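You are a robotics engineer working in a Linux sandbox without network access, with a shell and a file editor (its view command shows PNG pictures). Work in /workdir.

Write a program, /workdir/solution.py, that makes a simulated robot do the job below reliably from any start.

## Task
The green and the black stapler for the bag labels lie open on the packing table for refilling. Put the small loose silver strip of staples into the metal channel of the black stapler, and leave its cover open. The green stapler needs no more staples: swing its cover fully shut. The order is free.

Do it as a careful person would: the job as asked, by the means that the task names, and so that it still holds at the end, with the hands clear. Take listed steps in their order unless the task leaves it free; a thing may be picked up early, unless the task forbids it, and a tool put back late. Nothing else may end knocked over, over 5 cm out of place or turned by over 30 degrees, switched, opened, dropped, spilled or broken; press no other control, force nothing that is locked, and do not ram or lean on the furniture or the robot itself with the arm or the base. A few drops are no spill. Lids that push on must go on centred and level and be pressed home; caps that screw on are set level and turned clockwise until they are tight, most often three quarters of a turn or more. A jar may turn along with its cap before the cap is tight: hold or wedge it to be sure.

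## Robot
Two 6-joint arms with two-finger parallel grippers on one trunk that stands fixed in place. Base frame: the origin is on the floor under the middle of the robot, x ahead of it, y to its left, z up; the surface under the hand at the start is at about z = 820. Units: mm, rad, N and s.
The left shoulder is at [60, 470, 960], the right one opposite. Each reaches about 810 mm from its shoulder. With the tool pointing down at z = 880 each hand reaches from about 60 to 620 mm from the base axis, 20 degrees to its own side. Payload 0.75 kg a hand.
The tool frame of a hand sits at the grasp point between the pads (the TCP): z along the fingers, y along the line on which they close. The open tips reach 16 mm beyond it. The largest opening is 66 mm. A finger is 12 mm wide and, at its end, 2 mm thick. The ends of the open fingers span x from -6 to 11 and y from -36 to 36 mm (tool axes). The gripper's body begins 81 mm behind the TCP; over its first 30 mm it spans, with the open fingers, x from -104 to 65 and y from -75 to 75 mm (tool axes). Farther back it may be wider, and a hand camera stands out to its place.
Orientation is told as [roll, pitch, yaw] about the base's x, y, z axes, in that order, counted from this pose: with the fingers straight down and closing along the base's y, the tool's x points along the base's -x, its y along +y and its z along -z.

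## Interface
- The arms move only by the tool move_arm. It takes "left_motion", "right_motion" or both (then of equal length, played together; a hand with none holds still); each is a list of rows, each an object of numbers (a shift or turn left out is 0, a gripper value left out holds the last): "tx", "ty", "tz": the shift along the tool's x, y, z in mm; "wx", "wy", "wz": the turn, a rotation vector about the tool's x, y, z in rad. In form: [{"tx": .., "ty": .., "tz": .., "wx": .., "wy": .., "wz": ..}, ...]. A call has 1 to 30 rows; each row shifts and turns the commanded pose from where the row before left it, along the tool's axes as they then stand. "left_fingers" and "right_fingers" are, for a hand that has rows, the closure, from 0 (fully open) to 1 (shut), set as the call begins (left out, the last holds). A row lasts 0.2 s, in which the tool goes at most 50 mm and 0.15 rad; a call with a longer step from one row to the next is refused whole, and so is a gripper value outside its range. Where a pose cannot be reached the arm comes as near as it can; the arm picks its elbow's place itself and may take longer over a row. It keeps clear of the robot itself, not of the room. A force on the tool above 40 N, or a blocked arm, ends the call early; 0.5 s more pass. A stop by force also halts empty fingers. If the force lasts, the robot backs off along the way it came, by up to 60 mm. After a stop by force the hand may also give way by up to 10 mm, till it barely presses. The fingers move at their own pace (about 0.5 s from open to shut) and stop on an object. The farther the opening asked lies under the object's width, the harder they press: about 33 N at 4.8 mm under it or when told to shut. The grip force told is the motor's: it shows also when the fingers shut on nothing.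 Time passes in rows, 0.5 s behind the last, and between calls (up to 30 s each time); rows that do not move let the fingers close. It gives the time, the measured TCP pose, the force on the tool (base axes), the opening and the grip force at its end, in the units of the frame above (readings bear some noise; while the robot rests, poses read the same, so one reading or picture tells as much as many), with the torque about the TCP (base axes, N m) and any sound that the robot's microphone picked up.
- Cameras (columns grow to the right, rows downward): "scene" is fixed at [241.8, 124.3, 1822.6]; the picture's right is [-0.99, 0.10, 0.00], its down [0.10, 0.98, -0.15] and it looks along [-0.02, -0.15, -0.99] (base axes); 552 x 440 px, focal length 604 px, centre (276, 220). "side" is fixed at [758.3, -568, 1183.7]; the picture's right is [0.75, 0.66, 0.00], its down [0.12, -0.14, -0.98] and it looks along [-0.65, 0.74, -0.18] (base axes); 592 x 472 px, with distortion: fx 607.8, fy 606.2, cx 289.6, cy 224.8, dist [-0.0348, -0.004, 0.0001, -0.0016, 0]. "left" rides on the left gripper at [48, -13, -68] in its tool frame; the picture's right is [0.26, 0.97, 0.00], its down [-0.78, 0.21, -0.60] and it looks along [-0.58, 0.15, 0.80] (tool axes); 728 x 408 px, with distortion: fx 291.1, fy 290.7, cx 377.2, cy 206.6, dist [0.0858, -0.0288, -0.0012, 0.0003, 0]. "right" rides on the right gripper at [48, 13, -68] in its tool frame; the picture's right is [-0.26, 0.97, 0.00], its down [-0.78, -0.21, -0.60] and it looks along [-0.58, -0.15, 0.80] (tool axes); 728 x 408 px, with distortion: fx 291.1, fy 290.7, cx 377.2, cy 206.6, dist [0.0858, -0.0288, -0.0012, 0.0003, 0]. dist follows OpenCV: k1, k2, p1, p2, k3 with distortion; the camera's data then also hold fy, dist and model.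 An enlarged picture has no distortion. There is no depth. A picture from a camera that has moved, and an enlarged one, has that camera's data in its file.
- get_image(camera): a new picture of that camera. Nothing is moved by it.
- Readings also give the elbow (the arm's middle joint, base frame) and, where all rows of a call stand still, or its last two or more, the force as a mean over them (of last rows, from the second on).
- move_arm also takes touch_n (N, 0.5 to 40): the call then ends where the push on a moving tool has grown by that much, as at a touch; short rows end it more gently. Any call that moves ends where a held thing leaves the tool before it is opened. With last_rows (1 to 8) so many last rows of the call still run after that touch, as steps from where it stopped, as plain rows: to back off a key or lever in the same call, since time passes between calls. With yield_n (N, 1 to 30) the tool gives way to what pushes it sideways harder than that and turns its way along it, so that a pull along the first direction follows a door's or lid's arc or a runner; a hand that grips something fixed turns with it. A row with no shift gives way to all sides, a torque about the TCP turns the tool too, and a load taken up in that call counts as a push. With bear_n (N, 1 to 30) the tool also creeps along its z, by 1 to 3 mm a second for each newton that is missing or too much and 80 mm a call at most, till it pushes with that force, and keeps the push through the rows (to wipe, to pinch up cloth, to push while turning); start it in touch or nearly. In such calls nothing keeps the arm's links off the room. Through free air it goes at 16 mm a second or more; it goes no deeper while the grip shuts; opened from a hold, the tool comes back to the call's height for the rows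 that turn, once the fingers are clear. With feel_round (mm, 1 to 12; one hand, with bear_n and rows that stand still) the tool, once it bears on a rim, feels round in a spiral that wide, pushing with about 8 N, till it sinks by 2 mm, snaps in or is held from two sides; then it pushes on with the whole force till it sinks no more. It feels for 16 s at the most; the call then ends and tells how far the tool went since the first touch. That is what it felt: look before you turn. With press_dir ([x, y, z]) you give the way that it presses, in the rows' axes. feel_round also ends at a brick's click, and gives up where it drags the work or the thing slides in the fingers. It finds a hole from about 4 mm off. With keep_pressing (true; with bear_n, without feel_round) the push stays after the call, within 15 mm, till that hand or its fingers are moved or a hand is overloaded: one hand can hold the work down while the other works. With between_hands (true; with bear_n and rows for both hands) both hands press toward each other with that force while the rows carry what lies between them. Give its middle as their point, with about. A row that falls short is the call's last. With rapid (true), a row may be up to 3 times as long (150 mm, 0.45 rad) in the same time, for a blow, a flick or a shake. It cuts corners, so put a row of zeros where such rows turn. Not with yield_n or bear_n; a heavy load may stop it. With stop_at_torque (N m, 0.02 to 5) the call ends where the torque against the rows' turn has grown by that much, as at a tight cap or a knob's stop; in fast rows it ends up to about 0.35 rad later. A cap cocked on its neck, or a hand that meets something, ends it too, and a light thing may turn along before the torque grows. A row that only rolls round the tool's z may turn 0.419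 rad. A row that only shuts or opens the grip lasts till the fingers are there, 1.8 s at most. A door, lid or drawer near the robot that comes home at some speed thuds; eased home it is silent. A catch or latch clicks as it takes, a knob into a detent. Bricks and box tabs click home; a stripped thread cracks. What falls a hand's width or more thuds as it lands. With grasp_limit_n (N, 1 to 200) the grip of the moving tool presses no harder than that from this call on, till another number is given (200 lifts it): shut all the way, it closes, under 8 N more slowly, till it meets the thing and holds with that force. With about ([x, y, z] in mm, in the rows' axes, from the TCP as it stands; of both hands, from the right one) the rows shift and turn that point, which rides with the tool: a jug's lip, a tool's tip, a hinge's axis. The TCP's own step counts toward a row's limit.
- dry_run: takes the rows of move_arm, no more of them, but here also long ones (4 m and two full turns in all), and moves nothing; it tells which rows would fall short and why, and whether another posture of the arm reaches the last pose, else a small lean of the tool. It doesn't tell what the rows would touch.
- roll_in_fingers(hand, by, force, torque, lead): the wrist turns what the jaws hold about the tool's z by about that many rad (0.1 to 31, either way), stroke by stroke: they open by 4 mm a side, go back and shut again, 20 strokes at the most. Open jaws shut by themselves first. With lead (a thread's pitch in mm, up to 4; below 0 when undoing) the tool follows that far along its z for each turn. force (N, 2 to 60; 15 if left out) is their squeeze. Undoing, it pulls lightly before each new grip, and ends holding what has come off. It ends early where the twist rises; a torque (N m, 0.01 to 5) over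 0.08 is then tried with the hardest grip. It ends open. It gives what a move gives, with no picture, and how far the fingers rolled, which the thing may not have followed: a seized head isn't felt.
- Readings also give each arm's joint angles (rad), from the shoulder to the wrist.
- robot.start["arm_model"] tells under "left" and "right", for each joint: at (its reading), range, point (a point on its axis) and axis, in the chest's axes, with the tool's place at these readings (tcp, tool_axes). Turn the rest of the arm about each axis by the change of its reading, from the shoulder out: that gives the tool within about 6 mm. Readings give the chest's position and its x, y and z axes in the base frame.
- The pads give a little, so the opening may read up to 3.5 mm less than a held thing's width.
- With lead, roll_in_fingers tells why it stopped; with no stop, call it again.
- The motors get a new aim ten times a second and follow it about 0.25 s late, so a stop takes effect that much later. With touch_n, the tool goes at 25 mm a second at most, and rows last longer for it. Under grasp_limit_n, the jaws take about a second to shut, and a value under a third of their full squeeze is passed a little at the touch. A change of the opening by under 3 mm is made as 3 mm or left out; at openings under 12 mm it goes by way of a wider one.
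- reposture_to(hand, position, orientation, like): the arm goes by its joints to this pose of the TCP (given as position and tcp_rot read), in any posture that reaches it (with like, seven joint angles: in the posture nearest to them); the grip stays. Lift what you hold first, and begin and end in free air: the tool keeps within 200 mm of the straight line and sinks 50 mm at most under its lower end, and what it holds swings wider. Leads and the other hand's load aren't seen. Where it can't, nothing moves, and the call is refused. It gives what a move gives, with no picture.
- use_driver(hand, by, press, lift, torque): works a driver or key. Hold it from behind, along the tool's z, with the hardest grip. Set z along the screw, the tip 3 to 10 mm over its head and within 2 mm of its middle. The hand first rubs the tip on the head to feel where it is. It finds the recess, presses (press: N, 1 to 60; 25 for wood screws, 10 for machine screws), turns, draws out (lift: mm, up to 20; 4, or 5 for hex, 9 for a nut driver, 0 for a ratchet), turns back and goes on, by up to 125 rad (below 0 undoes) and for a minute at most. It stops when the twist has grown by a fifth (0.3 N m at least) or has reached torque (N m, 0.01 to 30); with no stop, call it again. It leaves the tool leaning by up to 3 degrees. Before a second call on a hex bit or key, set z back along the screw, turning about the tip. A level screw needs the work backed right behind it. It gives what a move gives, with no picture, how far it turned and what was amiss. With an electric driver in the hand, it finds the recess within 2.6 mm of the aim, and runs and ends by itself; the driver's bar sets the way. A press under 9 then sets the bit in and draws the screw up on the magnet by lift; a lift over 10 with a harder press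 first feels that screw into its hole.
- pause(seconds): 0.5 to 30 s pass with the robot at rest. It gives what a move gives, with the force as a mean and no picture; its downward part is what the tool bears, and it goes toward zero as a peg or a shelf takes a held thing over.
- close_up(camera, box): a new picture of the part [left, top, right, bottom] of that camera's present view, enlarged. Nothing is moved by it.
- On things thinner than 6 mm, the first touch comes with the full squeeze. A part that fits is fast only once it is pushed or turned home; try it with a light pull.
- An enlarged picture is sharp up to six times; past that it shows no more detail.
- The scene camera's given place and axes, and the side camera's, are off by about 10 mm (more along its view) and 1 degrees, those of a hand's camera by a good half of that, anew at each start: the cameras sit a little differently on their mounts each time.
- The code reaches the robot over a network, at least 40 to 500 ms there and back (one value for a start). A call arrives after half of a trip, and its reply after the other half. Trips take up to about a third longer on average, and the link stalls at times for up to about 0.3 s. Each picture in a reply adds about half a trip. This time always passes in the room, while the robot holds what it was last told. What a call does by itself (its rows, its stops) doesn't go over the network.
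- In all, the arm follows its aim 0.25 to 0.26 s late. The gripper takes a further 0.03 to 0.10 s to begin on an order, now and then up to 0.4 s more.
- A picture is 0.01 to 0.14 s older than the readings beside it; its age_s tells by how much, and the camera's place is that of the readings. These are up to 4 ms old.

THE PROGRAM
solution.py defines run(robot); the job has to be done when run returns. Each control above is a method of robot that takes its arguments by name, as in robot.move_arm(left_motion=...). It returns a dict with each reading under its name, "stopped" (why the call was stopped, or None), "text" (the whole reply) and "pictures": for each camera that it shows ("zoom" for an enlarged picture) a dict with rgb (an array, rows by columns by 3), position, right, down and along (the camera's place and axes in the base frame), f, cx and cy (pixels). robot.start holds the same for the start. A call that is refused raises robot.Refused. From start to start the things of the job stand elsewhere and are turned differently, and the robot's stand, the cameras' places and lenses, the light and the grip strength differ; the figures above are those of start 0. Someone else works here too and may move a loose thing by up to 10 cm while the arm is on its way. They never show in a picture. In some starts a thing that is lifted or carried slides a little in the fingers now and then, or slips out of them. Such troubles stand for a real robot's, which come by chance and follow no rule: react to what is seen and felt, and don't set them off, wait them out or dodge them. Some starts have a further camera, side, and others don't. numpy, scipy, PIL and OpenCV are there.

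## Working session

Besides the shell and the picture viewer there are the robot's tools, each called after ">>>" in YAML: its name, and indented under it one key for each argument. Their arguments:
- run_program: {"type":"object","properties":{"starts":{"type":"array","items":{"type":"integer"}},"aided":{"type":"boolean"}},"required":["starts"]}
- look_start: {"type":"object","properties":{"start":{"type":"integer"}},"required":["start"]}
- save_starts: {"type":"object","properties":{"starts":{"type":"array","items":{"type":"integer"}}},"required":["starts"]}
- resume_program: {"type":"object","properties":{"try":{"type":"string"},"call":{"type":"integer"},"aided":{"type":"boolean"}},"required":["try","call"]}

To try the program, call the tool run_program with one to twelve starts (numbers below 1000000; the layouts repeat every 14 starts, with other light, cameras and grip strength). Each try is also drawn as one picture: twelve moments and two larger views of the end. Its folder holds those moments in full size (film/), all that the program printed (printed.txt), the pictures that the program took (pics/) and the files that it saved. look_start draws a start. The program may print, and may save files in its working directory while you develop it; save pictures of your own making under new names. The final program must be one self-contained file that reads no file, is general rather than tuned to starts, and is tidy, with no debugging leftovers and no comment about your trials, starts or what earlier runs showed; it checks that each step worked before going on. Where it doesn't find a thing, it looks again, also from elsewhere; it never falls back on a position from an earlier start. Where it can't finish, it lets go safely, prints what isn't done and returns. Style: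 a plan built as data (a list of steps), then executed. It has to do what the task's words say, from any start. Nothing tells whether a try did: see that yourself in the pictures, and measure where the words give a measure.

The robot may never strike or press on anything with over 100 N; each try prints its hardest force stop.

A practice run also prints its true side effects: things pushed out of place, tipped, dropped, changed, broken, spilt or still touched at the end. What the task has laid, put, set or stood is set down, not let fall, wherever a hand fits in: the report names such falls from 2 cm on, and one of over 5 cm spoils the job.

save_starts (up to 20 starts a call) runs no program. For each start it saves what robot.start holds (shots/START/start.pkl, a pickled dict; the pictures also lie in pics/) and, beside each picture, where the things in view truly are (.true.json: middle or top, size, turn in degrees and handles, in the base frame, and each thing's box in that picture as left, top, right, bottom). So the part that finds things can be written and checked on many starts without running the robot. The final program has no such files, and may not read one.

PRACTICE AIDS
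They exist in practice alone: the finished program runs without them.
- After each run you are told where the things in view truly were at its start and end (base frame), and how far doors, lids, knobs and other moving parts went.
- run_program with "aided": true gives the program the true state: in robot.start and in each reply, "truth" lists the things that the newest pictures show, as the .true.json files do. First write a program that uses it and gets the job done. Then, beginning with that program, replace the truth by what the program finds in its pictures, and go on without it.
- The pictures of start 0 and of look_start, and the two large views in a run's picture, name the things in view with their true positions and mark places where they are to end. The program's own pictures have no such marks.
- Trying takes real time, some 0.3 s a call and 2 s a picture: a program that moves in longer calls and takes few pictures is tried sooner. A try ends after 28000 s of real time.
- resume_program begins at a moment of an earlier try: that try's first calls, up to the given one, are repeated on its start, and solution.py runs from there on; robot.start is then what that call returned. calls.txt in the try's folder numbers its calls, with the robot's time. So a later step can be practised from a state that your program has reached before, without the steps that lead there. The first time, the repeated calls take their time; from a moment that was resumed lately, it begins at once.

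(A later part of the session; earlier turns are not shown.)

```bash
cd /workdir && ls -la . src tools && cat src/a_motion.py
```

```text
.:
total 64
drwxr-xr-x 10 agent agent  4096 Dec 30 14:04 .
drwxr-xr-x 22 root  root   4096 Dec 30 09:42 ..
drwxr-xr-x  2 agent agent  4096 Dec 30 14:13 old
drwxr-xr-x  2 agent agent  4096 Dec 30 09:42 pics
drwxr-xr-x 14 agent agent  4096 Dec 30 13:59 runs
drwxr-xr-x 36 agent agent  4096 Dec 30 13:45 shots
-rw-r--r--  1 agent agent 18092 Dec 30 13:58 solution.py
drwxr-xr-x  2 agent agent  4096 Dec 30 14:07 src
drwxr-xr-x  3 agent agent  4096 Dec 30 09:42 start0
drwxr-xr-x  2 agent agent  4096 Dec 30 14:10 tools
drwxr-xr-x  2 agent agent  4096 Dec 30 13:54 view

src:
total 60
drwxr-xr-x  2 agent agent 4096 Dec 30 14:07 .
drwxr-xr-x 10 agent agent 4096 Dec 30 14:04 ..
-rw-r--r--  1 agent agent 7210 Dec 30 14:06 a_motion.py
-rw-r--r--  1 agent agent 9142 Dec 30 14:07 b_view.py
-rw-r--r--  1 agent agent 8222 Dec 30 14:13 c_things.py
-rw-r--r--  1 agent agent 7840 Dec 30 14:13 d_hand.py
-rw-r--r--  1 agent agent 1064 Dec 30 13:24 dev.py
-rw-r--r--  1 agent agent 3044 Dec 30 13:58 t_data.py
-rw-r--r--  1 agent agent 1559 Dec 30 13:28 t_green.py

tools:
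total 84
drwxr-xr-x  2 agent agent 4096 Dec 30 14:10 .
drwxr-xr-x 10 agent agent 4096 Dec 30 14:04 ..
-rw-r--r--  1 agent agent 2373 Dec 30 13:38 ba.py
-rw-r--r--  1 agent agent  955 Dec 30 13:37 base.py
-rwxr-xr-x  1 agent agent  105 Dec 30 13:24 build.sh
-rw-r--r--  1 agent agent  826 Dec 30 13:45 col.py
-rw-r--r--  1 agent agent  431 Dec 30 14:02 cross.py
-rw-r--r--  1 agent agent 2918 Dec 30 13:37 fing.py
-rw-r--r--  1 agent agent 3124 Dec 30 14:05 fing2.py
-rw-r--r--  1 agent agent 2246 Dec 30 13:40 geo.py
-rw-r--r--  1 agent agent 3527 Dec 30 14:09 gfit.py
-rw-r--r--  1 agent agent 2776 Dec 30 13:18 lib0.py
-rw-r--r--  1 agent agent  931 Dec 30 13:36 logv.py
-rw-r--r--  1 agent agent  633 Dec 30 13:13 mont.py
-rw-r--r--  1 agent agent 1032 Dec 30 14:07 off.py
-rw-r--r--  1 agent agent 1038 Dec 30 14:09 orth.py
-rw-r--r--  1 agent agent 1611 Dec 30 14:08 sect.py
-rw-r--r--  1 agent agent 1324 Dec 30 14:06 spot1.py
-rw-r--r--  1 agent agent  522 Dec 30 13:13 summ.py
-rw-r--r--  1 agent agent 1155 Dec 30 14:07 trk1.py
-rw-r--r--  1 agent agent 1302 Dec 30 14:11 trk2.py
import numpy as np
import cv2
from scipy import ndimage
from scipy.optimize import least_squares
from scipy.spatial.transform import Rotation

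# Lengths are in mm and angles in rad; a pose is a 4 x 4 matrix.

X, Y, Z = np.eye(3)
TOOL_DOWN = np.diag([-1.0, 1.0, -1.0])


def turn(vector):
    return cv2.Rodrigues(np.asarray(vector, float))[0]


def turn_of(matrix):
    return Rotation.from_matrix(matrix[:3, :3]).as_rotvec()


def pose(position=(0, 0, 0), axes=np.eye(3)):
    result = np.eye(4)
    result[:3, :3], result[:3, 3] = axes, position
    return result


def inverse(frame):
    return pose(-frame[:3, :3].T @ frame[:3, 3], frame[:3, :3].T)


def carry(frame, points):
    return np.asarray(points, float) @ frame[:3, :3].T + frame[:3, 3]


def tool_pose(position, yaw, lean=0.0):
    """Fingers down, turned by yaw, their tips leaning ahead (away from the camera) by lean."""
    return pose(position, turn(Z * yaw) @ turn(-Y * lean) @ TOOL_DOWN)


def between(start, end, step=25.0, angle=0.09):
    """Evenly spaced poses from start (left out) to end."""
    shift = end[:3, 3] - start[:3, 3]
    spin = turn_of(inverse(start) @ end)
    count = int(max(1, np.ceil(np.linalg.norm(shift) / step), np.ceil(np.linalg.norm(spin) / angle)))
    return [pose(start[:3, 3] + shift * k, start[:3, :3] @ turn(spin * k))
            for k in np.arange(1, count + 1) / count]


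JOINTS = [0, 1, 3, 4, 5, 6]
TIP = pose(Z * 16)      # Hand poses are those of the point between the fingertips, this far beyond the TCP.


class Chain:
    """Forward and inverse kinematics of one arm."""

    def __init__(self, start, side):
        model = start["arm_model"][side]
        chest = pose(start["chest position"], np.array(start["chest axes"]).T)
        self.zero = np.array(model["at"])[JOINTS]
        self.range = np.array(model["range"])[JOINTS]
        self.points = carry(chest, np.array(model["point"])[JOINTS])
        axes = np.array(model["axis"])[JOINTS] @ chest[:3, :3].T
        self.axes = axes / np.linalg.norm(axes, axis=1, keepdims=True)
        self.tool = chest @ pose(model["tcp"], Rotation.from_matrix(np.array(model["tool_axes"]).T).as_matrix()) @ TIP

    def forward(self, angles):
        """The tool's pose and its Jacobian."""
        frame, points, axes = np.eye(4), [], []
        for point, axis, angle in zip(self.points, self.axes, angles - self.zero):
            points.append(carry(frame, point))
            axes.append(frame[:3, :3] @ axis)
            spin = turn(axis * angle)
            frame = frame @ pose(point - spin @ point, spin)
        frame = frame @ self.tool
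        return frame, np.vstack([np.cross(axes, frame[:3, 3] - np.array(points)).T, np.array(axes).T])

    def solve(self, goal, angles):
        """The joint angles near the given ones that reach the goal, and by how much they miss it."""
        angles, weight = np.array(angles, float), np.array([1, 1, 1, 200, 200, 200.0])
        for _ in range(40):
            frame, jacobian = self.forward(angles)
            miss = weight * np.r_[goal[:3, 3] - frame[:3, 3], cv2.Rodrigues(goal[:3, :3] @ frame[:3, :3].T)[0].ravel()]
            if np.linalg.norm(miss) < 0.005:
                break
            jacobian = jacobian * weight[:, None]
            step = np.linalg.solve(jacobian.T @ jacobian + 9 * np.eye(6), jacobian.T @ miss)
            angles += step * min(1.0, 0.4 / np.abs(step).max())
            angles[2] = max(angles[2], 0.25)
        return angles, np.linalg.norm(miss)


class Arm:
    """Moves one arm so that its readings follow a path, allowing for the friction in each joint."""

    def __init__(self, robot, side):
        self.robot, self.side = robot, side
        self.chain = Chain(robot.start, side)
        self.lag = np.array([[-3, -35, -9, -4, -7, -5], [3, 2, 6, 4, 3, 6]]) * 1e-3
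        self.read(robot.start)
        self.command = self.pose
        self.aim = self.angles.copy()

    def read(self, reply):
        get = lambda name: reply[f"{self.side}_{name}"]
        self.reply = reply
        self.pose = pose(get("position"), Rotation.from_euler("xyz", get("tcp_rot")).as_matrix() @ TOOL_DOWN) @ TIP
        self.angles = self.chain.solve(self.pose, np.array(get("joint angles"))[JOINTS])[0]
        self.force, self.opening = np.array(get("contact_force")), get("opening")

    def jump(self, goal):
        """Goes to the goal by the joints, in free air; the commanded pose is then known exactly."""
        angles = self.chain.solve(goal, self.angles)[0]
        euler = Rotation.from_matrix(goal[:3, :3] @ TOOL_DOWN).as_euler("xyz")
        self.read(self.robot.reposture_to(hand=self.side, position=(goal @ inverse(TIP))[:3, 3].tolist(),
                                          orientation=euler.tolist(), like=np.insert(angles, 2, 0.0).tolist()))
        self.command, self.aim = goal, angles

    def send(self, aims, **options):
        """Commands the poses of these joint angles, one row each or more; False if the arm was stopped."""
        rows, last = [], self.command
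        for aim in aims:
            for frame in between(last, self.chain.forward(aim)[0], 46.0, 0.145):
                step = TIP @ inverse(last) @ frame @ inverse(TIP)
                rows.append(dict(zip(("tx", "ty", "tz", "wx", "wy", "wz"), map(float, np.r_[step[:3, 3], turn_of(step)]))))
                last = frame
        for first in range(0, len(rows), 30):
            self.read(self.robot.move_arm(**{f"{self.side}_motion": rows[first:first + 30]}, **options))
            if self.reply["stopped"]:
                self.command, self.aim = self.pose, self.angles.copy()
                return False
        self.command, self.aim = last, aims[-1]
        return True

    def follow(self, path, learn=True, **options):
        """Takes the tool through the poses of the path; False if the arm was stopped."""
        begin = angles = self.angles
        lag, aims, run = self.aim - angles, [], np.zeros(6)
        for frame in path:
            goal = self.chain.solve(frame, angles)[0]
            step = goal - angles
            wanted = np.where(step > 0, self.lag[1], self.lag[0])
            change = (wanted - lag) * np.clip(np.abs(step) / 0.002, 0, 1)
            change[change * step < 0] *= 0.5
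            if not aims and np.abs(change).max() > 0.012:
                aims.append(angles + lag + 0.7 * change)
            lag = lag + change
            run = np.where(step * run >= 0, run + step, step)
            aims.append(goal + lag)
            angles = goal
        if not self.send(aims, **options):
            return False
        if learn:
            for joint in np.flatnonzero(np.abs(run) > 0.002):
                side = int(run[joint] > 0)
                self.lag[side, joint] += 0.6 * (self.aim[joint] - self.angles[joint] - self.lag[side, joint])
        return True

    def go(self, goal, step=25.0, **options):
        return self.follow(between(self.pose, goal, step), **options)

    def grip(self, opening, **options):
        """Sets the fingers to this opening with the arm at rest."""
        options[f"{self.side}_fingers"] = float(np.clip(1 - opening / 66.0, 0, 1))
        return self.send([self.aim], **options)
```

```bash
cd /workdir && cat src/b_view.py src/c_things.py
```

```text
TABLE = 820.0
STEP, LINE, GREY_RIM, GREEN_RIM = range(4)      # Kinds of edge: any step, a glint, outlines against the wood.
RANDOM = np.random.default_rng(0)


class View:
    """An undistorted picture with the pose of its camera (x right, y down, z along the view)."""

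    def __init__(self, picture):
        self.f, self.centre = picture["f"], np.array([picture["cx"], picture["cy"]]) - 0.5
        self.rgb, self.free = picture["rgb"], np.ones(picture["rgb"].shape[:2], np.float32)
        if picture.get("dist") is not None:
            lens = lambda fy: np.array([[self.f, 0, self.centre[0]], [0, fy, self.centre[1]], [0, 0, 1]])
            self.rgb, self.free = (cv2.undistort(image, lens(picture["fy"]), np.array(picture["dist"], float), None, lens(self.f))
                                   for image in (self.rgb, self.free))
        axes = np.column_stack([picture["right"], picture["down"], picture["along"]])
        self.frame = pose(picture["position"], Rotation.from_matrix(axes).as_matrix())
        self.size = np.array(self.rgb.shape[1::-1])
        self.soft = cv2.GaussianBlur(self.rgb.astype(np.float32), (0, 0), 0.7) + 8

    def pixels(self, points, frame=None):
        """Where points appear, with the camera at its own pose or at the given one."""
        local = carry(inverse(self.frame if frame is None else frame), points)
        return local[..., :2] / np.maximum(local[..., 2:], 1.0) * self.f + self.centre

    def hide(self, points, frame, margin):
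        """Marks what a convex body with these corners covers as not to be used."""
        hull = cv2.convexHull(np.clip(self.pixels(points, frame), -2e4, 2e4).astype(np.int32))
        cv2.fillConvexPoly(self.free, hull, 0)
        cv2.polylines(self.free, [hull], True, 0, 2 * int(margin) + 1)


def sample(image, pixels, outside=0.0):
    """The image's values at any array of pixel positions."""
    flat = np.asarray(pixels, np.float32).reshape(-1, 2)
    padded = np.zeros((-(-len(flat) // 1024) * 1024, 2), np.float32)
    padded[:len(flat)] = np.clip(flat, -1e4, 1e4)
    values = cv2.remap(image, padded.reshape(-1, 1024, 2), None, cv2.INTER_LINEAR,
                       borderMode=cv2.BORDER_CONSTANT, borderValue=(outside,) * 4)
    return values.reshape(-1, *image.shape[2:])[:len(flat)].reshape(np.shape(pixels)[:-1] + image.shape[2:])


def block(xs, ys, zs):
    """All points that have one of the given values in each coordinate."""
    return np.stack(np.meshgrid(xs, ys, zs, indexing="ij"), -1).reshape(-1, 3).astype(float)


def split(edges, length):
    """Cuts edges (pairs of points) into pieces of about that length."""
    pieces = []
    for start, end in np.asarray(edges, float):
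        knots = np.linspace(start + (end - start) * 0.04, end - (end - start) * 0.04,
                            max(1, round(np.linalg.norm(end - start) / length)) + 1)
        pieces += zip(knots[:-1], knots[1:])
    return np.array(pieces).reshape(-1, 2, 3)


def outline(view, corners, frame):
    """The pairs of a convex body's corners that form its outline, each with the outside on the side of its normal."""
    order = cv2.convexHull(view.pixels(corners, frame).astype(np.float32), clockwise=True, returnPoints=False).ravel()
    return np.stack([order, np.roll(order, -1)], 1)


def covered(corners, pixels):
    """Which of the pixels lie within the convex hull of the corner pixels."""
    hull = cv2.convexHull(corners.astype(np.float32))
    return np.array([cv2.pointPolygonTest(hull, (float(x), float(y)), False) > 0 for x, y in pixels], bool)


def across(ends):
    """Unit normals of image segments."""
    run = ends[..., 1, :] - ends[..., 0, :]
    return run[..., ::-1] * [-1, 1] / np.maximum(np.linalg.norm(run, axis=-1, keepdims=True), 1e-6)


def misses(ends, pixels):
    """Signed distances of pixels from the lines through image segments."""
    return ((pixels - ends[:, 0]) * across(ends)).sum(-1)


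def edge_profiles(view, ends, kinds, reach):
    """For each image segment the strength of its kind of edge at each half pixel across it (NaN where it is hidden)."""
    shifts = np.arange(-2 * reach - 4, 2 * reach + 5) / 2
    along = ends[:, None, 0] + np.linspace(0.05, 0.95, 12)[:, None] * (ends[:, None, 1] - ends[:, None, 0])
    grid = along[:, :, None] + shifts[:, None] * across(ends)[:, None, None]
    colours = sample(view.soft, grid, 8.0).mean(1)
    colours /= colours.mean(1, keepdims=True)
    at = lambda values, offset: values[:, 4 + offset:values.shape[1] - 4 + offset]
    steps, light = at(colours, 1) - at(colours, -1), colours.mean(-1)
    brighter, warmer = steps.mean(-1), steps @ [2, 0, -2]
    strength = np.choose(kinds[:, None], [
        np.hypot(brighter, warmer),
        np.maximum(at(light, 0) - np.maximum(at(light, -4), at(light, 4)), 0),
        np.hypot(0.5 * brighter, np.maximum(warmer, 0)),
        np.maximum(steps @ [1, -2, 1], 0)])
    seen = sample(view.free, grid).min(1) > 0.99
    return shifts[4:-4], np.where(at(seen, -4) & at(seen, 4), strength, np.nan)


def find_edges(view, ends, kinds, reach):
    """The clearest edge near each image segment: a pixel on it, its weight, and whether the segment is in sight."""
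    shifts, strength = edge_profiles(view, ends, kinds, int(np.ceil(2 * reach)) + 1)
    peak = (strength[:, 1:-1] > strength[:, :-2]) & (strength[:, 1:-1] >= strength[:, 2:])
    merit = np.where(peak, np.sqrt(strength[:, 1:-1]) * np.exp(-0.5 * (shifts[1:-1] / reach) ** 2), 0)
    best, rows, found = merit.argmax(1) + 1, np.arange(len(ends)), peak.any(1)
    before, top, after = (np.where(found, strength[rows, best + k], 0) for k in (-1, 0, 1))
    shift = shifts[best] + 0.25 * (before - after) / np.minimum(before - 2 * top + after, -1e-9)
    weight = np.clip((top - 0.02) / 0.05, 0, 1)
    return ends.mean(1) + shift[:, None] * across(ends), weight, ~np.isnan(strength[:, len(shifts) // 2])


class Belief:
    """A Gaussian estimate of some parameters."""

    def __init__(self, mean, cov):
        self.mean = np.array(mean, float)
        self.cov = np.diag(np.square(cov)).astype(float) if np.ndim(cov) == 1 else cov
        self.root = np.linalg.cholesky(self.cov)

    def loosened(self, spread):
        return Belief(self.mean, self.cov + np.diag(np.square(spread)))

    def measured(self, residuals, guess=None):
        """The estimate after a measurement whose residuals are in standard deviations."""
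        start = np.zeros(len(self.mean)) if guess is None else np.linalg.solve(self.root, guess - self.mean)
        fit = least_squares(lambda z: np.r_[z, residuals(self.mean + self.root @ z)], start, method="lm", max_nfev=400)
        return Belief(self.mean + self.root @ fit.x, self.root @ np.linalg.inv(fit.jac.T @ fit.jac) @ self.root.T)


def search_edges(view, belief, place, kinds, guess, spread):
    """The parameters within spread standard deviations of the guess that put most of the segments on edges."""
    ends = place(guess)
    slopes = np.array([misses(ends, place(guess + 0.02 * column).mean(1)) / 0.02 for column in belief.root.T])
    width = np.linalg.norm(slopes, axis=0) * spread
    reach = int(np.clip(3 * width.max(), 4, 120))
    strength = edge_profiles(view, ends, kinds, reach)[1]
    merit = np.where(np.isnan(strength), 0.15, np.minimum(strength / 0.12, 1.5) ** 0.8)
    offset, rows = np.linalg.solve(belief.root, guess - belief.mean), np.arange(len(ends))
    cloud = RANDOM.normal(0, spread, (12000, len(guess)))
    metric = slopes @ slopes.T / len(ends)
    for blur in np.geomspace(max(np.median(width) / 4, 1.0), 0.6, 7):
        smooth = ndimage.gaussian_filter1d(ndimage.maximum_filter1d(merit, 2 * int(blur) + 1, axis=1), 1.5 * blur, axis=1)
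        index = np.clip(np.rint(2 * (cloud @ slopes + reach)).astype(int), 0, 4 * reach)
        score = smooth[rows, index].sum(1) * 60 / len(ends) - 0.25 * ((cloud + offset) ** 2).sum(1)
        best = cloud[np.argsort(-score)[:150]]
        jitter = np.linalg.cholesky(np.linalg.inv(metric * len(guess) / blur ** 2 + np.eye(len(guess)) / (0.4 * spread) ** 2))
        cloud = np.vstack([best, np.repeat(best, 30, 0) + RANDOM.normal(size=(4500, len(guess))) @ jitter.T])
    return guess + belief.root @ best[0]


def match_edges(view, belief, place, kinds, noise):
    """Fits the image segments place(parameters) to the picture, each good to noise pixels.

    Gives the new estimate and, for each segment, how well it lies on an edge (0 to 1; NaN where it is hidden)."""
    guess = belief.mean
    for spread in (1.0, 0.3):
        guess = search_edges(view, belief, place, kinds, guess, spread)
    for reach in (2.0, 1.2):
        pixels, weight, _ = find_edges(view, place(guess), kinds, reach * max(noise, 1.0))

        def residuals(x):
            miss = misses(place(x), pixels) / noise
            return 0.6 * weight * miss / (1 + miss ** 2) ** 0.25

        result = belief.measured(residuals, guess)
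        guess = result.mean
    pixels, weight, seen = find_edges(view, place(guess), kinds, max(noise, 1.0))
    return result, np.where(seen, weight * (np.abs(misses(place(guess), pixels)) < 1 + noise), np.nan)


GREY, DARK, GREEN, WOOD, NOT_WOOD = range(5)


def colour_classes(view):
    """How well each pixel suits each of the five colour classes."""
    red, green, blue = np.moveaxis(np.log(view.soft), -1, 0)
    ramp = lambda values, zero, one: np.clip((values - zero) / (one - zero), 0, 1)
    warmth, lime, light = red - blue, green - red, (red + green + blue) / 3
    wood = (warmth > 0.25) & (lime > -0.35) & (lime < 0) & (view.free > 0.99)
    usual = [np.median(values[wood]) if wood.any() else 0.5 for values in (warmth, lime, light)]
    greenish = ramp(lime - usual[1], 0.15, 0.28) * ramp(green - blue, 0.25, 0.45)
    grey = ramp(warmth, 0.6 * usual[0], 0.25 * usual[0]) * (1 - greenish)
    dark = grey * ramp(light - usual[2], 0.1, -0.3)
    wood = (1 - grey) * (1 - greenish) * ramp(lime - usual[1], -0.25, -0.12)
    classes = np.dstack([grey, dark, greenish, wood, 1 - wood]).astype(np.float32)
    classes[view.free < 0.99] = 0.4
    return classes


def lying(x, y, yaw):
    """The frame of something that lies on the table."""
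    return pose([x, y, TABLE], turn(Z * yaw))


def hinged(points, angle):
    """Points of a part that turns about a stapler's pivot, at that angle or at each of several."""
    cos, sin = np.cos(angle)[..., None], np.sin(angle)[..., None]
    along, side, up = np.moveaxis(points, -1, 0)
    return np.stack([along * cos - up * sin, side + 0 * cos, along * sin + up * cos + Stapler.PIVOT], -1)


def rectangle(first, last, half, height):
    """The four edges of a level rectangle, the outside on the side of their normals when seen from above."""
    corners = np.array([[first, -half, height], [last, -half, height], [last, half, height], [first, half, height]])
    return np.stack([corners, np.roll(corners, -1, 0)], 1)


def mirrored(points):
    """The points of a thing's right side, followed by those of its left side in reverse order."""
    return np.vstack([points, np.array(points)[::-1] * [1, -1, 1]])


class Strip:
    """The strip of staples, its origin in the middle of its underside. Parameters: x, y, yaw."""
    name, LENGTH, WIDTH, HEIGHT = "strip of staples", 25.0, 9.0, 5.0
    corners = block([-LENGTH / 2, LENGTH / 2], [-WIDTH / 2, WIDTH / 2], [0, HEIGHT])
    rim = split(rectangle(-LENGTH / 2, LENGTH / 2, WIDTH / 2, HEIGHT), 2.5)
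    anchor, marks = Z * HEIGHT, block([-12, 12], [0], [HEIGHT])
    coarse, slack, least_score, least_support = np.array([1.5, 1.5, 0.08]), 0.03, 0.55, 0.7

    def patches(self, params):
        """Groups of points, each with the colour class that it shows."""
        around = np.vstack([block([-12, -4, 4, 12], [-10, 10], [3]), block([-19, 19], [-4, 4], [3])])
        return [(block([-10, -5, 0, 5, 10], [-2.5, 0, 2.5], [self.HEIGHT]), GREY), (around, WOOD)]

    def edges(self, view, camera, params):
        """A function from the parameters to pieces of edge in the thing's frame, and their kinds."""
        return lambda _: self.rim, np.full(len(self.rim), GREY_RIM)


class Stapler:
    """A stapler, its origin under the pivot. Parameters: x, y, yaw, the angles of the cover and of the magazine."""
    PIVOT, WALL, FLOOR = 19.0, -2.5, -9.0       # The pivot's height; the channel's heights over the pivot's line.
    RISE, OPEN, SHUT = np.radians([14, 139, 18.5])
    anchor, marks = np.array([30, 0, 22]), block([0, 100], [0], [20])
    coarse, slack, least_score, least_support = np.array([3, 3, 0.04, 0.06, 0.004]), 0.1, 0.5, 0.5

    def __init__(self, name, length, colour):
        self.name, self.length, self.colour = name, length, colour
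        self.base = mirrored([[16, -12.4, 6.5], [length - 22, -12.4, 5.4], [length, -12.4, 3.9]])
        self.magazine = block([5, length - 6.8], [-6.9, 6.9], [self.WALL, -10.7])
        self.cover = mirrored([[along, -11.2, up] for along, up in (
            (5, -2.7), (length - 7, -2.7), (length - 0.5, 2.3), (length - 2.5, 9), (length - 24, 12.5), (5, 13))])

    def body(self, params):
        """Points all over the stapler, in its frame."""
        spots = np.linspace(-13, self.length, 18)
        return np.vstack([block(spots, [-13, 13], [6]), block([-13, 0, 13], [-15, 15], [19, 31]),
                          hinged(block(spots[2:] - 7, [-7, 7], [self.WALL]), params[4]),
                          hinged(block(spots[2:], [-12, 0, 12], [-3, 13]), params[3])])

    def patches(self, params):
        """Groups of points, each with the colour class that it shows."""
        spots = np.linspace(18, self.length - 10, 7)
        metal = np.vstack([hinged(block(spots, [-3, 3], [-4]), self.RISE), block(spots, [-8, 8], [5])])
        around = np.vstack([block(spots, [-30, 30], [15]), block([self.length + 25], [-8, 8], [20])])
        cover = hinged(block(spots + 4, [-7, 7], [5]), params[:, 3])
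        beside = hinged(np.vstack([block(spots[2:], [-24, 24], [5]), block([self.length + 14], [-6, 6], [5])]), params[:, 3])
        return [(metal, NOT_WOOD), (around, WOOD), (cover, self.colour), (beside, WOOD)]

    def edges(self, view, camera, params):
        """A function from the parameters to pieces of edge in the thing's frame, and their kinds."""
        front = self.length - 6.8
        walls = rectangle(16, front, 6.85, self.WALL)
        cover, magazine = hinged(self.cover, params[3]), hinged(self.magazine, params[4])
        parts = [(None, split(np.stack([self.base[:-1], self.base[1:]], 1), 7), GREY_RIM, [cover, magazine]),
                 (3, split(self.cover[outline(view, cover, camera)], 7), GREEN_RIM if self.colour == GREEN else GREY_RIM, []),
                 (4, split(walls[[0, 2]], 7), STEP, [cover]),
                 (4, split(walls[[1]], 3), GREY_RIM, [cover]),
                 (4, split(rectangle(front - 15.5, front, 4.5, self.FLOOR + 5)[[3]], 3), STEP, [cover])]
        if view.f / np.linalg.norm(camera[:3, 3] - self.anchor) > 4:
            parts += [(4, split(rectangle(16, front - 3, 5.7, self.WALL)[[0, 2]], 4), LINE, [cover]),
                      (4, split(rectangle(12, 29.6, 4.4, -7)[:3], 3), LINE, [cover])]
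        swung = lambda hinge, pieces, x: pieces if hinge is None else hinged(pieces, x[hinge])
        shown, kinds = [], []
        for hinge, pieces, kind, screens in parts:
            middles = view.pixels(swung(hinge, pieces, params).mean(1), camera)
            seen = pieces[:, :, 0].min(1) > 11
            for screen in screens:
                seen &= ~covered(view.pixels(screen, camera), middles)
            shown.append((hinge, pieces[seen]))
            kinds += [kind] * seen.sum()
        return lambda x: np.concatenate([swung(hinge, pieces, x) for hinge, pieces in shown]), np.array(kinds)


def spot(view, thing, low, high):
    """The parameters between the bounds with which the thing's colours suit the picture best, and a score from 0 to 1."""
    low, high = np.array(low, float), np.array(high, float)
    classes = colour_classes(view)
    scale = view.f / abs(view.frame[2, 3] - TABLE)
    maps = [cv2.GaussianBlur(classes[..., k], (0, 0), max(0.8 * scale, 0.3)) for k in range(5)]

    def project(points, params):
        cos, sin = np.cos(params[:, 2:3]), np.sin(params[:, 2:3])
        x, y, z = np.moveaxis(points, -1, 0)
        return view.pixels(np.stack([params[:, :1] + x * cos - y * sin, params[:, 1:2] + x * sin + y * cos,
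                                     TABLE + z + 0 * cos], -1))

    def scores(params):
        fits = [sample(maps[colour], project(points, params), 0.3).mean(1) for points, colour in thing.patches(params)]
        return np.prod(fits, 0) ** (2 / len(fits))

    cloud = RANDOM.uniform(low, high, (400000, len(low)))
    middles = project(thing.anchor[None], cloud)[:, 0]
    nearby = cv2.blur(maps[WOOD], (int(70 * scale) + 1,) * 2)
    cloud = cloud[np.argsort(-np.minimum(sample(maps[NOT_WOOD], middles), 0.6) * np.minimum(sample(nearby, middles), 0.3),
                             kind="stable")[:30000]]
    for step in (3.0, 2.0, 1.2, 0.7, 0.4, 0.2):
        best = cloud[np.argsort(-scores(cloud))[:200]]
        jitter = RANDOM.normal(size=(4000, len(low))) * thing.coarse * step / 1.5
        cloud = np.vstack([best, np.clip(np.repeat(best, 20, 0) + jitter, low, high)])
    return best[0], scores(best[:1])[0]
```

```bash
cd /workdir && cat src/d_hand.py src/dev.py src/t_green.py src/t_data.py
```

```text
FINGER_END = np.array([[5, 0, 0], [5, 1.5, 0], [-5, 0, 0], [-5, 1.5, 0]])
FINGER_RISE = np.array([[0.21, 0.107, -1], [0.2, 0.45, -1], [-0.34, 0.09, -1], [-0.34, 0.45, -1]])


def fingers(opening, length):
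    """The corners of the last part of each finger, in the hand's frame."""
    corners = np.vstack([FINGER_END, FINGER_END + FINGER_RISE * length]) + Y * opening / 2
    return corners * [1, -1, 1], corners


def adjusted(frame, error):
    """The frame shifted by error[:3] and turned about its origin by error[3:6], both in its parent's axes."""
    return pose(frame[:3, 3] + error[:3], turn(error[3:6]) @ frame[:3, :3])


def fit_fingers(view, belief, mount, opening):
    """Refines the estimate of how the camera sits on the hand by the outline of the fingers."""
    pieces = []
    for corners in fingers(opening, 24):
        pairs = outline(view, corners, adjusted(mount, belief.mean))
        pieces += list(split(corners[pairs[pairs.min(1) < 4]], 3))
    pieces = np.array(pieces)
    return match_edges(view, belief, lambda x: view.pixels(pieces, adjusted(mount, x)), np.full(len(pieces), GREY_RIM), 0.7)


def clearance(points, frame, opening):
    """How far the nearest of the points lies from a hand at that pose (less than 0 inside it)."""
    x, y, z = carry(inverse(frame), points).T
    y, height = np.abs(y), -z
    finger = np.max([-height, (x - 5 - 0.25 * height) / 1.03, (-5 - 0.36 * height - x) / 1.06,
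                     (y - opening / 2 - 1.5 - 0.45 * height) / 1.1], 0)
    body = np.max([97 - height, x - 65, -104 - x, y - 75], 0)
    camera = np.max([72 - height, x - 80, 25 - x, y - 40], 0)
    return min(finger.min(), body.min(), camera.min())


class Hand(Arm):
    """An arm with its camera."""

    def __init__(self, robot, side):
        super().__init__(robot, side)
        self.nominal = inverse(self.pose) @ View(robot.start["pictures"][side]).frame
        self.mount, self.calibrated = self.nominal, False
        self.lens = View(robot.start["pictures"][side])
        self.error, self.doubt = np.zeros(6), 0.06

    def look(self, points=None, margin=10.0, masked=True):
        """A picture from the hand's camera, enlarged to the points (in the hand's frame) if there are any."""
        if points is None:
            view = View(self.robot.get_image(camera=self.side)["pictures"][self.side])
        else:
            pixels, size = self.lens.pixels(points, self.mount), self.lens.size
            low, high = np.clip(pixels.min(0) - margin, 0, size), np.clip(pixels.max(0) + margin, 0, size)
            half = size / 2 * np.clip(((high - low) / size).max(), 1 / 6, 1)
            middle = np.clip((low + high) / 2, half, size - half)
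            box = np.rint(np.r_[middle - half, middle + half]).astype(int).tolist()
            view = View(self.robot.close_up(camera=self.side, box=box)["pictures"]["zoom"])
        view.hand = view.frame @ inverse(self.nominal)
        if masked:
            for corners in fingers(self.opening, 55):
                view.hide(corners, self.mount, 1.2 * view.f / self.lens.f + 1)
        return view

    def calibrate(self):
        """Finds how the camera sits on the hand from pictures of the fingers at two openings."""
        belief, good = Belief(np.zeros(6), [5.5] * 3 + [0.008] * 3), True
        for opening in (10.0, 66.0):
            self.grip(opening)
            view = self.look(np.vstack(fingers(opening, 8)), 50, masked=False)
            belief, support = fit_fingers(view, belief, self.nominal, self.opening)
            good &= np.nansum(support) > 0.6 * len(support)
        if good:
            self.mount, self.calibrated = adjusted(self.nominal, belief.mean), True

    def aimed(self, point, yaw, lean, distance):
        """The hand's pose from which the camera sees the point at that distance, just above the fingertips."""
        frame = tool_pose((0, 0, 0), yaw, lean)
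        ray = X * 14 - self.mount[:3, 3]
        frame[:3, 3] = point - carry(frame, self.mount[:3, 3] + ray * distance / np.linalg.norm(ray))
        return frame

    def ease(self, goal):
        """How far the elbow stays bent at that pose; 0 where the arm can't take it."""
        seed = self.chain.zero.copy()
        seed[[0, 5]] = self.angles[0], self.angles[0] - np.arctan2(-goal[1, 0], -goal[0, 0]) * self.chain.roll_sign
        angles, miss = self.chain.solve(goal, seed)
        inside = (angles > self.chain.range[:, 0] + 0.08) & (angles < self.chain.range[:, 1] - 0.08)
        return angles[2] if miss < 1 and inside.all() else 0.0


class Track:
    """Where a thing lies, estimated together with the error of the pose that the hand reads near it.

    The estimate holds the error's shift and turn, then the thing's parameters."""

    def __init__(self, hand, thing, params):
        self.hand, self.thing, self.seen_from = hand, thing, None
        self.belief = Belief(np.r_[hand.error, params], np.r_[6, 6, 6, hand.doubt, hand.doubt, hand.doubt, 100, 100, 1, thing.coarse[3:]])

    @property
    def params(self):
        return self.belief.mean[6:]

    @property
    def frame(self):
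        return lying(*self.params[:3])

    def true(self, read):
        return adjusted(read, self.belief.mean)

    def read(self, true):
        return adjusted(true, -self.belief.mean)

    def camera(self, view, x):
        """The camera's pose in the thing's frame."""
        return inverse(lying(*x[6:9])) @ adjusted(view.hand, x) @ self.hand.mount

    def advance(self, view):
        """Allows for the change of the hand's error since the last picture."""
        if self.seen_from is not None:
            way = np.linalg.norm(view.hand[:3, 3] - self.seen_from[:3, 3])
            angle = np.linalg.norm(turn_of(inverse(self.seen_from) @ view.hand))
            shift, spin = 0.3 + 0.02 * way + 8 * angle, 0.002 + 0.0001 * way + 0.02 * angle
            self.belief = self.belief.loosened(np.r_[[shift] * 3, [spin] * 3, np.zeros(len(self.params))])
        self.seen_from = view.hand
        view.frame = self.true(view.hand) @ self.hand.mount

    def spot(self, view, low, high):
        """Looks for the thing anywhere between these bounds of its parameters; False if it isn't there."""
        self.advance(view)
        params, score = spot(view, self.thing, low, high)
        self.score = score
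        if score < self.thing.least_score:
            return False
        marks = self.thing.marks
        seen = view.pixels(carry(lying(*params[:3]), marks))
        size = view.f / np.linalg.norm(lying(*params[:3])[:3, 3] - view.frame[:3, 3]) * self.thing.coarse[0]
        cov = self.belief.cov.copy()
        cov[6:], cov[:, 6:] = 0, 0
        cov[6:, 6:] = np.diag(np.square(np.r_[100, 100, 1, self.thing.coarse[3:]]))
        self.belief = Belief(np.r_[self.belief.mean[:6], params], cov).measured(
            lambda x: (view.pixels(marks, self.camera(view, x)) - seen).ravel() / size)
        return self.match(view)

    def match(self, view):
        """Fits the thing's edges to the picture; False, and nothing learnt, if they aren't there."""
        self.advance(view)
        camera = self.camera(view, self.belief.mean)
        pieces, kinds = self.thing.edges(view, camera, self.params)
        noise = np.hypot(0.4, self.thing.slack * view.f / np.linalg.norm(camera[:3, 3] - self.thing.anchor))
        place = lambda x: view.pixels(pieces(x[6:]), self.camera(view, x))
        belief, support = match_edges(view, self.belief, place, kinds, noise)
        self.last = (place(belief.mean), support, kinds, pieces)
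        self.support = np.nansum(support) / max(np.isfinite(support).sum(), 0.3 * len(support))
        if self.support < self.thing.least_support:
            return False
        self.belief = belief
        view.frame = self.true(view.hand) @ self.hand.mount
        return True


import pickle
np.set_printoptions(precision=1, suppress=True, linewidth=200)
LOG = []
def show(a, tag, goal=None):
    s = f"{tag} t={a.reply['clock']} p={a.pose[:3,3]} F={a.force} op={a.opening} elbow={a.angles[2]:.2f} lag={np.round((a.aim-a.angles)*1000).astype(int)}"
    if goal is not None: s += f" err={a.pose[:3,3]-goal[:3,3]} {turn_of(a.pose@inverse(goal))*1000}"
    extra = [l for l in a.reply['text'].split('\n') if not l.startswith(('left', 'right', 'chest', 'clock'))]
    print(s, a.reply['stopped'] or '', ' | '.join(extra)[:300])
def snap(robot, a, tag, box=None, camera=None):
    camera = camera or a.side
    r = robot.get_image(camera=camera) if box is None else robot.close_up(camera=camera, box=box)
    pic = r['pictures'][camera if box is None else 'zoom']
    LOG.append(dict(tag=tag, pic=pic, tool=a.pose.copy(), angles=a.angles.copy(), opening=a.opening, side=a.side, camera=camera, truth=r.get('truth')))
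    pickle.dump(LOG, open('log.pkl', 'wb'))
    return r
def truth(r):
    return {t['name']: t for t in (r.get('truth') or [])}
def run(robot):
    A=Arm(robot,'right'); t=truth(robot.start)
    yaw=-np.pi/4
    u=np.array([np.cos(yaw),np.sin(yaw),0]); v=np.cross(Z,u)
    def at(r,ang,off,lean):
        a=np.radians(ang); d=u*np.cos(a)+Z*np.sin(a); n=-u*np.sin(a)+Z*np.cos(a)
        T=tool_pose(piv+d*r+n*off,yaw,np.radians(lean)); return T@pose([0,0,-16])
    def st(tag,g=None):
        show(A,tag,g)
        r=snap(robot,A,tag,camera='side'); t=truth(r)
        print('    ',[(k[14:],v.get('now'),v.get('pivot'),v.get('yaw'),v.get('tilt')) for k,v in sorted(t.items()) if 'green' in k])
        return t
    for k in range(2):
        piv=np.array(t['green stapler cover']['pivot']); now=t['green stapler cover']['now']+14
        g=at(80,now,4 if k==0 else -2,30); hi=g@pose([0,0,-70])
        if k==0: A.jump(hi); A.grip(50)
        else: A.go(hi)
        A.go(g); A.go(g)
        A.grip(0,grasp_limit_n=10); st('grip',g)
        T0=A.pose.copy(); P=pose(piv)
        path=[P@pose(axes=turn(v*np.radians(a)))@inverse(P)@T0 for a in np.arange(3,61 if k==0 else now-24,3)]
        A.follow(path); st('turned',path[-1])
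        A.grip(50)
        A.go(A.pose@pose([0,0,-60])); t=st('away')
    piv=np.array(t['green stapler cover']['pivot']); now=t['green stapler cover']['now']+14
    A.grip(0)
    A.go(at(85,now,50,0))
    for ang in [now,24,20,17,14,11,8,5,2]:
        if ang>now: continue
        g=at(85,ang,8,0); A.go(g,step=4,learn=ang>=now); st(f'ang{ang}',g)
    g=A.pose.copy(); g[2,3]+=80; A.go(g); st('up',g)
    snap(robot,A,'end',camera='side',box=[410,360,560,460])
def run(robot):
    A=Arm(robot,'left'); B=Arm(robot,'right')
    A.jump(tool_pose([300,520,1120],0)); B.jump(tool_pose([300,-520,1120],0))
    t=truth(snap(robot,A,'scene',camera='scene')); t={**truth(robot.start),**t}
    yaw=-np.pi/4; u=np.array([np.cos(yaw),np.sin(yaw),0]); v=np.cross(Z,u)
    TIP=pose([0,0,-16])
    def zoom(a,tag,point,k,camera=None):
        if camera: W=View(LOG[0]['pic'])
        else:
            W=View(robot.start['pictures'][a.side]); a0=Arm(robot,a.side); W.frame=a.pose@inverse(a0.pose)@W.frame
        h=W.size/2/k; p=np.clip(W.pixels(point),h,W.size-h)
        return snap(robot,a,tag,box=[int(q) for q in np.r_[p-h,p+h]],camera=camera)
    for y in (-220,0,220): zoom(A,f'scene{y}',np.array([380,y,820.]),2,'scene')
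    def aim(a,point,yw,lean,dist):
        sg=1 if a.side=='left' else -1
        T=tool_pose([0,0,0],yw,np.radians(lean)); c=T[:3,:3]@np.array([48,-13*sg,-68]); d=T[:3,:3]@np.array([-0.45,0.15*sg,0.88])
        T[:3,3]=point-d*dist-c; return T
    # green
    def at(r,ang,off,lean):
        a=np.radians(ang); d=u*np.cos(a)+Z*np.sin(a); n=-u*np.sin(a)+Z*np.cos(a)
        return tool_pose(piv+d*r+n*off,yaw,np.radians(lean))@TIP
    for k in range(3):
        piv=np.array(t['green stapler cover']['pivot'],float); now=t['green stapler cover']['now']+14
        c=piv+u*(15+15*k)+Z*20; T=aim(B,c,yaw+0.9,0,260)
        B.jump(T) if k==0 else B.go(T)
        t.update(truth(snap(robot,B,f'g{k}o')))
        if k==0:
            zoom(B,'cr66',carry(B.pose,[0,0,8]),2); B.grip(10); zoom(B,'cr10',carry(B.pose,[0,0,8]),2); B.grip(60)
        if k==2: break
        g=at(80,now,4 if k==0 else -2,30); hi=g@pose([0,0,-70])
        B.go(hi); snap(robot,B,f'g{k}p')
        B.go(g); B.go(g); B.grip(0,grasp_limit_n=10)
        T0=B.pose.copy(); P=pose(piv)
        B.follow([P@pose(axes=turn(v*np.radians(a)))@inverse(P)@T0 for a in np.arange(3,61 if k==0 else now-21,3)]); print('click' in B.reply['text'],end=' ')
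        B.grip(60); B.go(B.pose@pose([0,0,-70])); t.update(truth(snap(robot,B,f'g{k}r')))
    B.go(tool_pose([300,-480,1100],0))
    piv=np.array(t['black stapler cover']['pivot'],float)
    c=piv+u*30+Z*10
    A.jump(aim(A,c,yaw,10,300)); t.update(truth(snap(robot,A,'b0')))
    zoom(A,'cl66',carry(A.pose,[0,0,8]),2); A.grip(10); zoom(A,'cl10',carry(A.pose,[0,0,8]),2)
    goal=tool_pose(piv+u*64+Z*14,yaw,np.radians(22))@TIP
    for k,h in enumerate((80,45,20)):
        A.go(goal@pose([0,0,-h])); zoom(A,f'b{k+1}',piv+u*45+Z*10,1.5+0.25*k)
    A.go(goal@pose([0,0,-130]))
    A.grip(24)
    sp=np.array(t['staple strip']['centre'],float); syaw=(np.radians(t['staple strip']['yaw'])+np.pi/2+0.5)%np.pi-np.pi/2-0.5
    A.go(aim(A,sp,syaw,0,260)); t.update(truth(snap(robot,A,'s0')))
    sp=np.array(t['staple strip']['centre'],float); syaw=(np.radians(t['staple strip']['yaw'])+np.pi/2+0.5)%np.pi-np.pi/2-0.5
    for k,h in enumerate((70,35)):
        if np.linalg.norm((sp-piv+u*50)[:2])<130 and h<60: break
        A.go(tool_pose(sp+Z*h,syaw,0.1)@TIP); zoom(A,f's{k+1}',sp,2)
```

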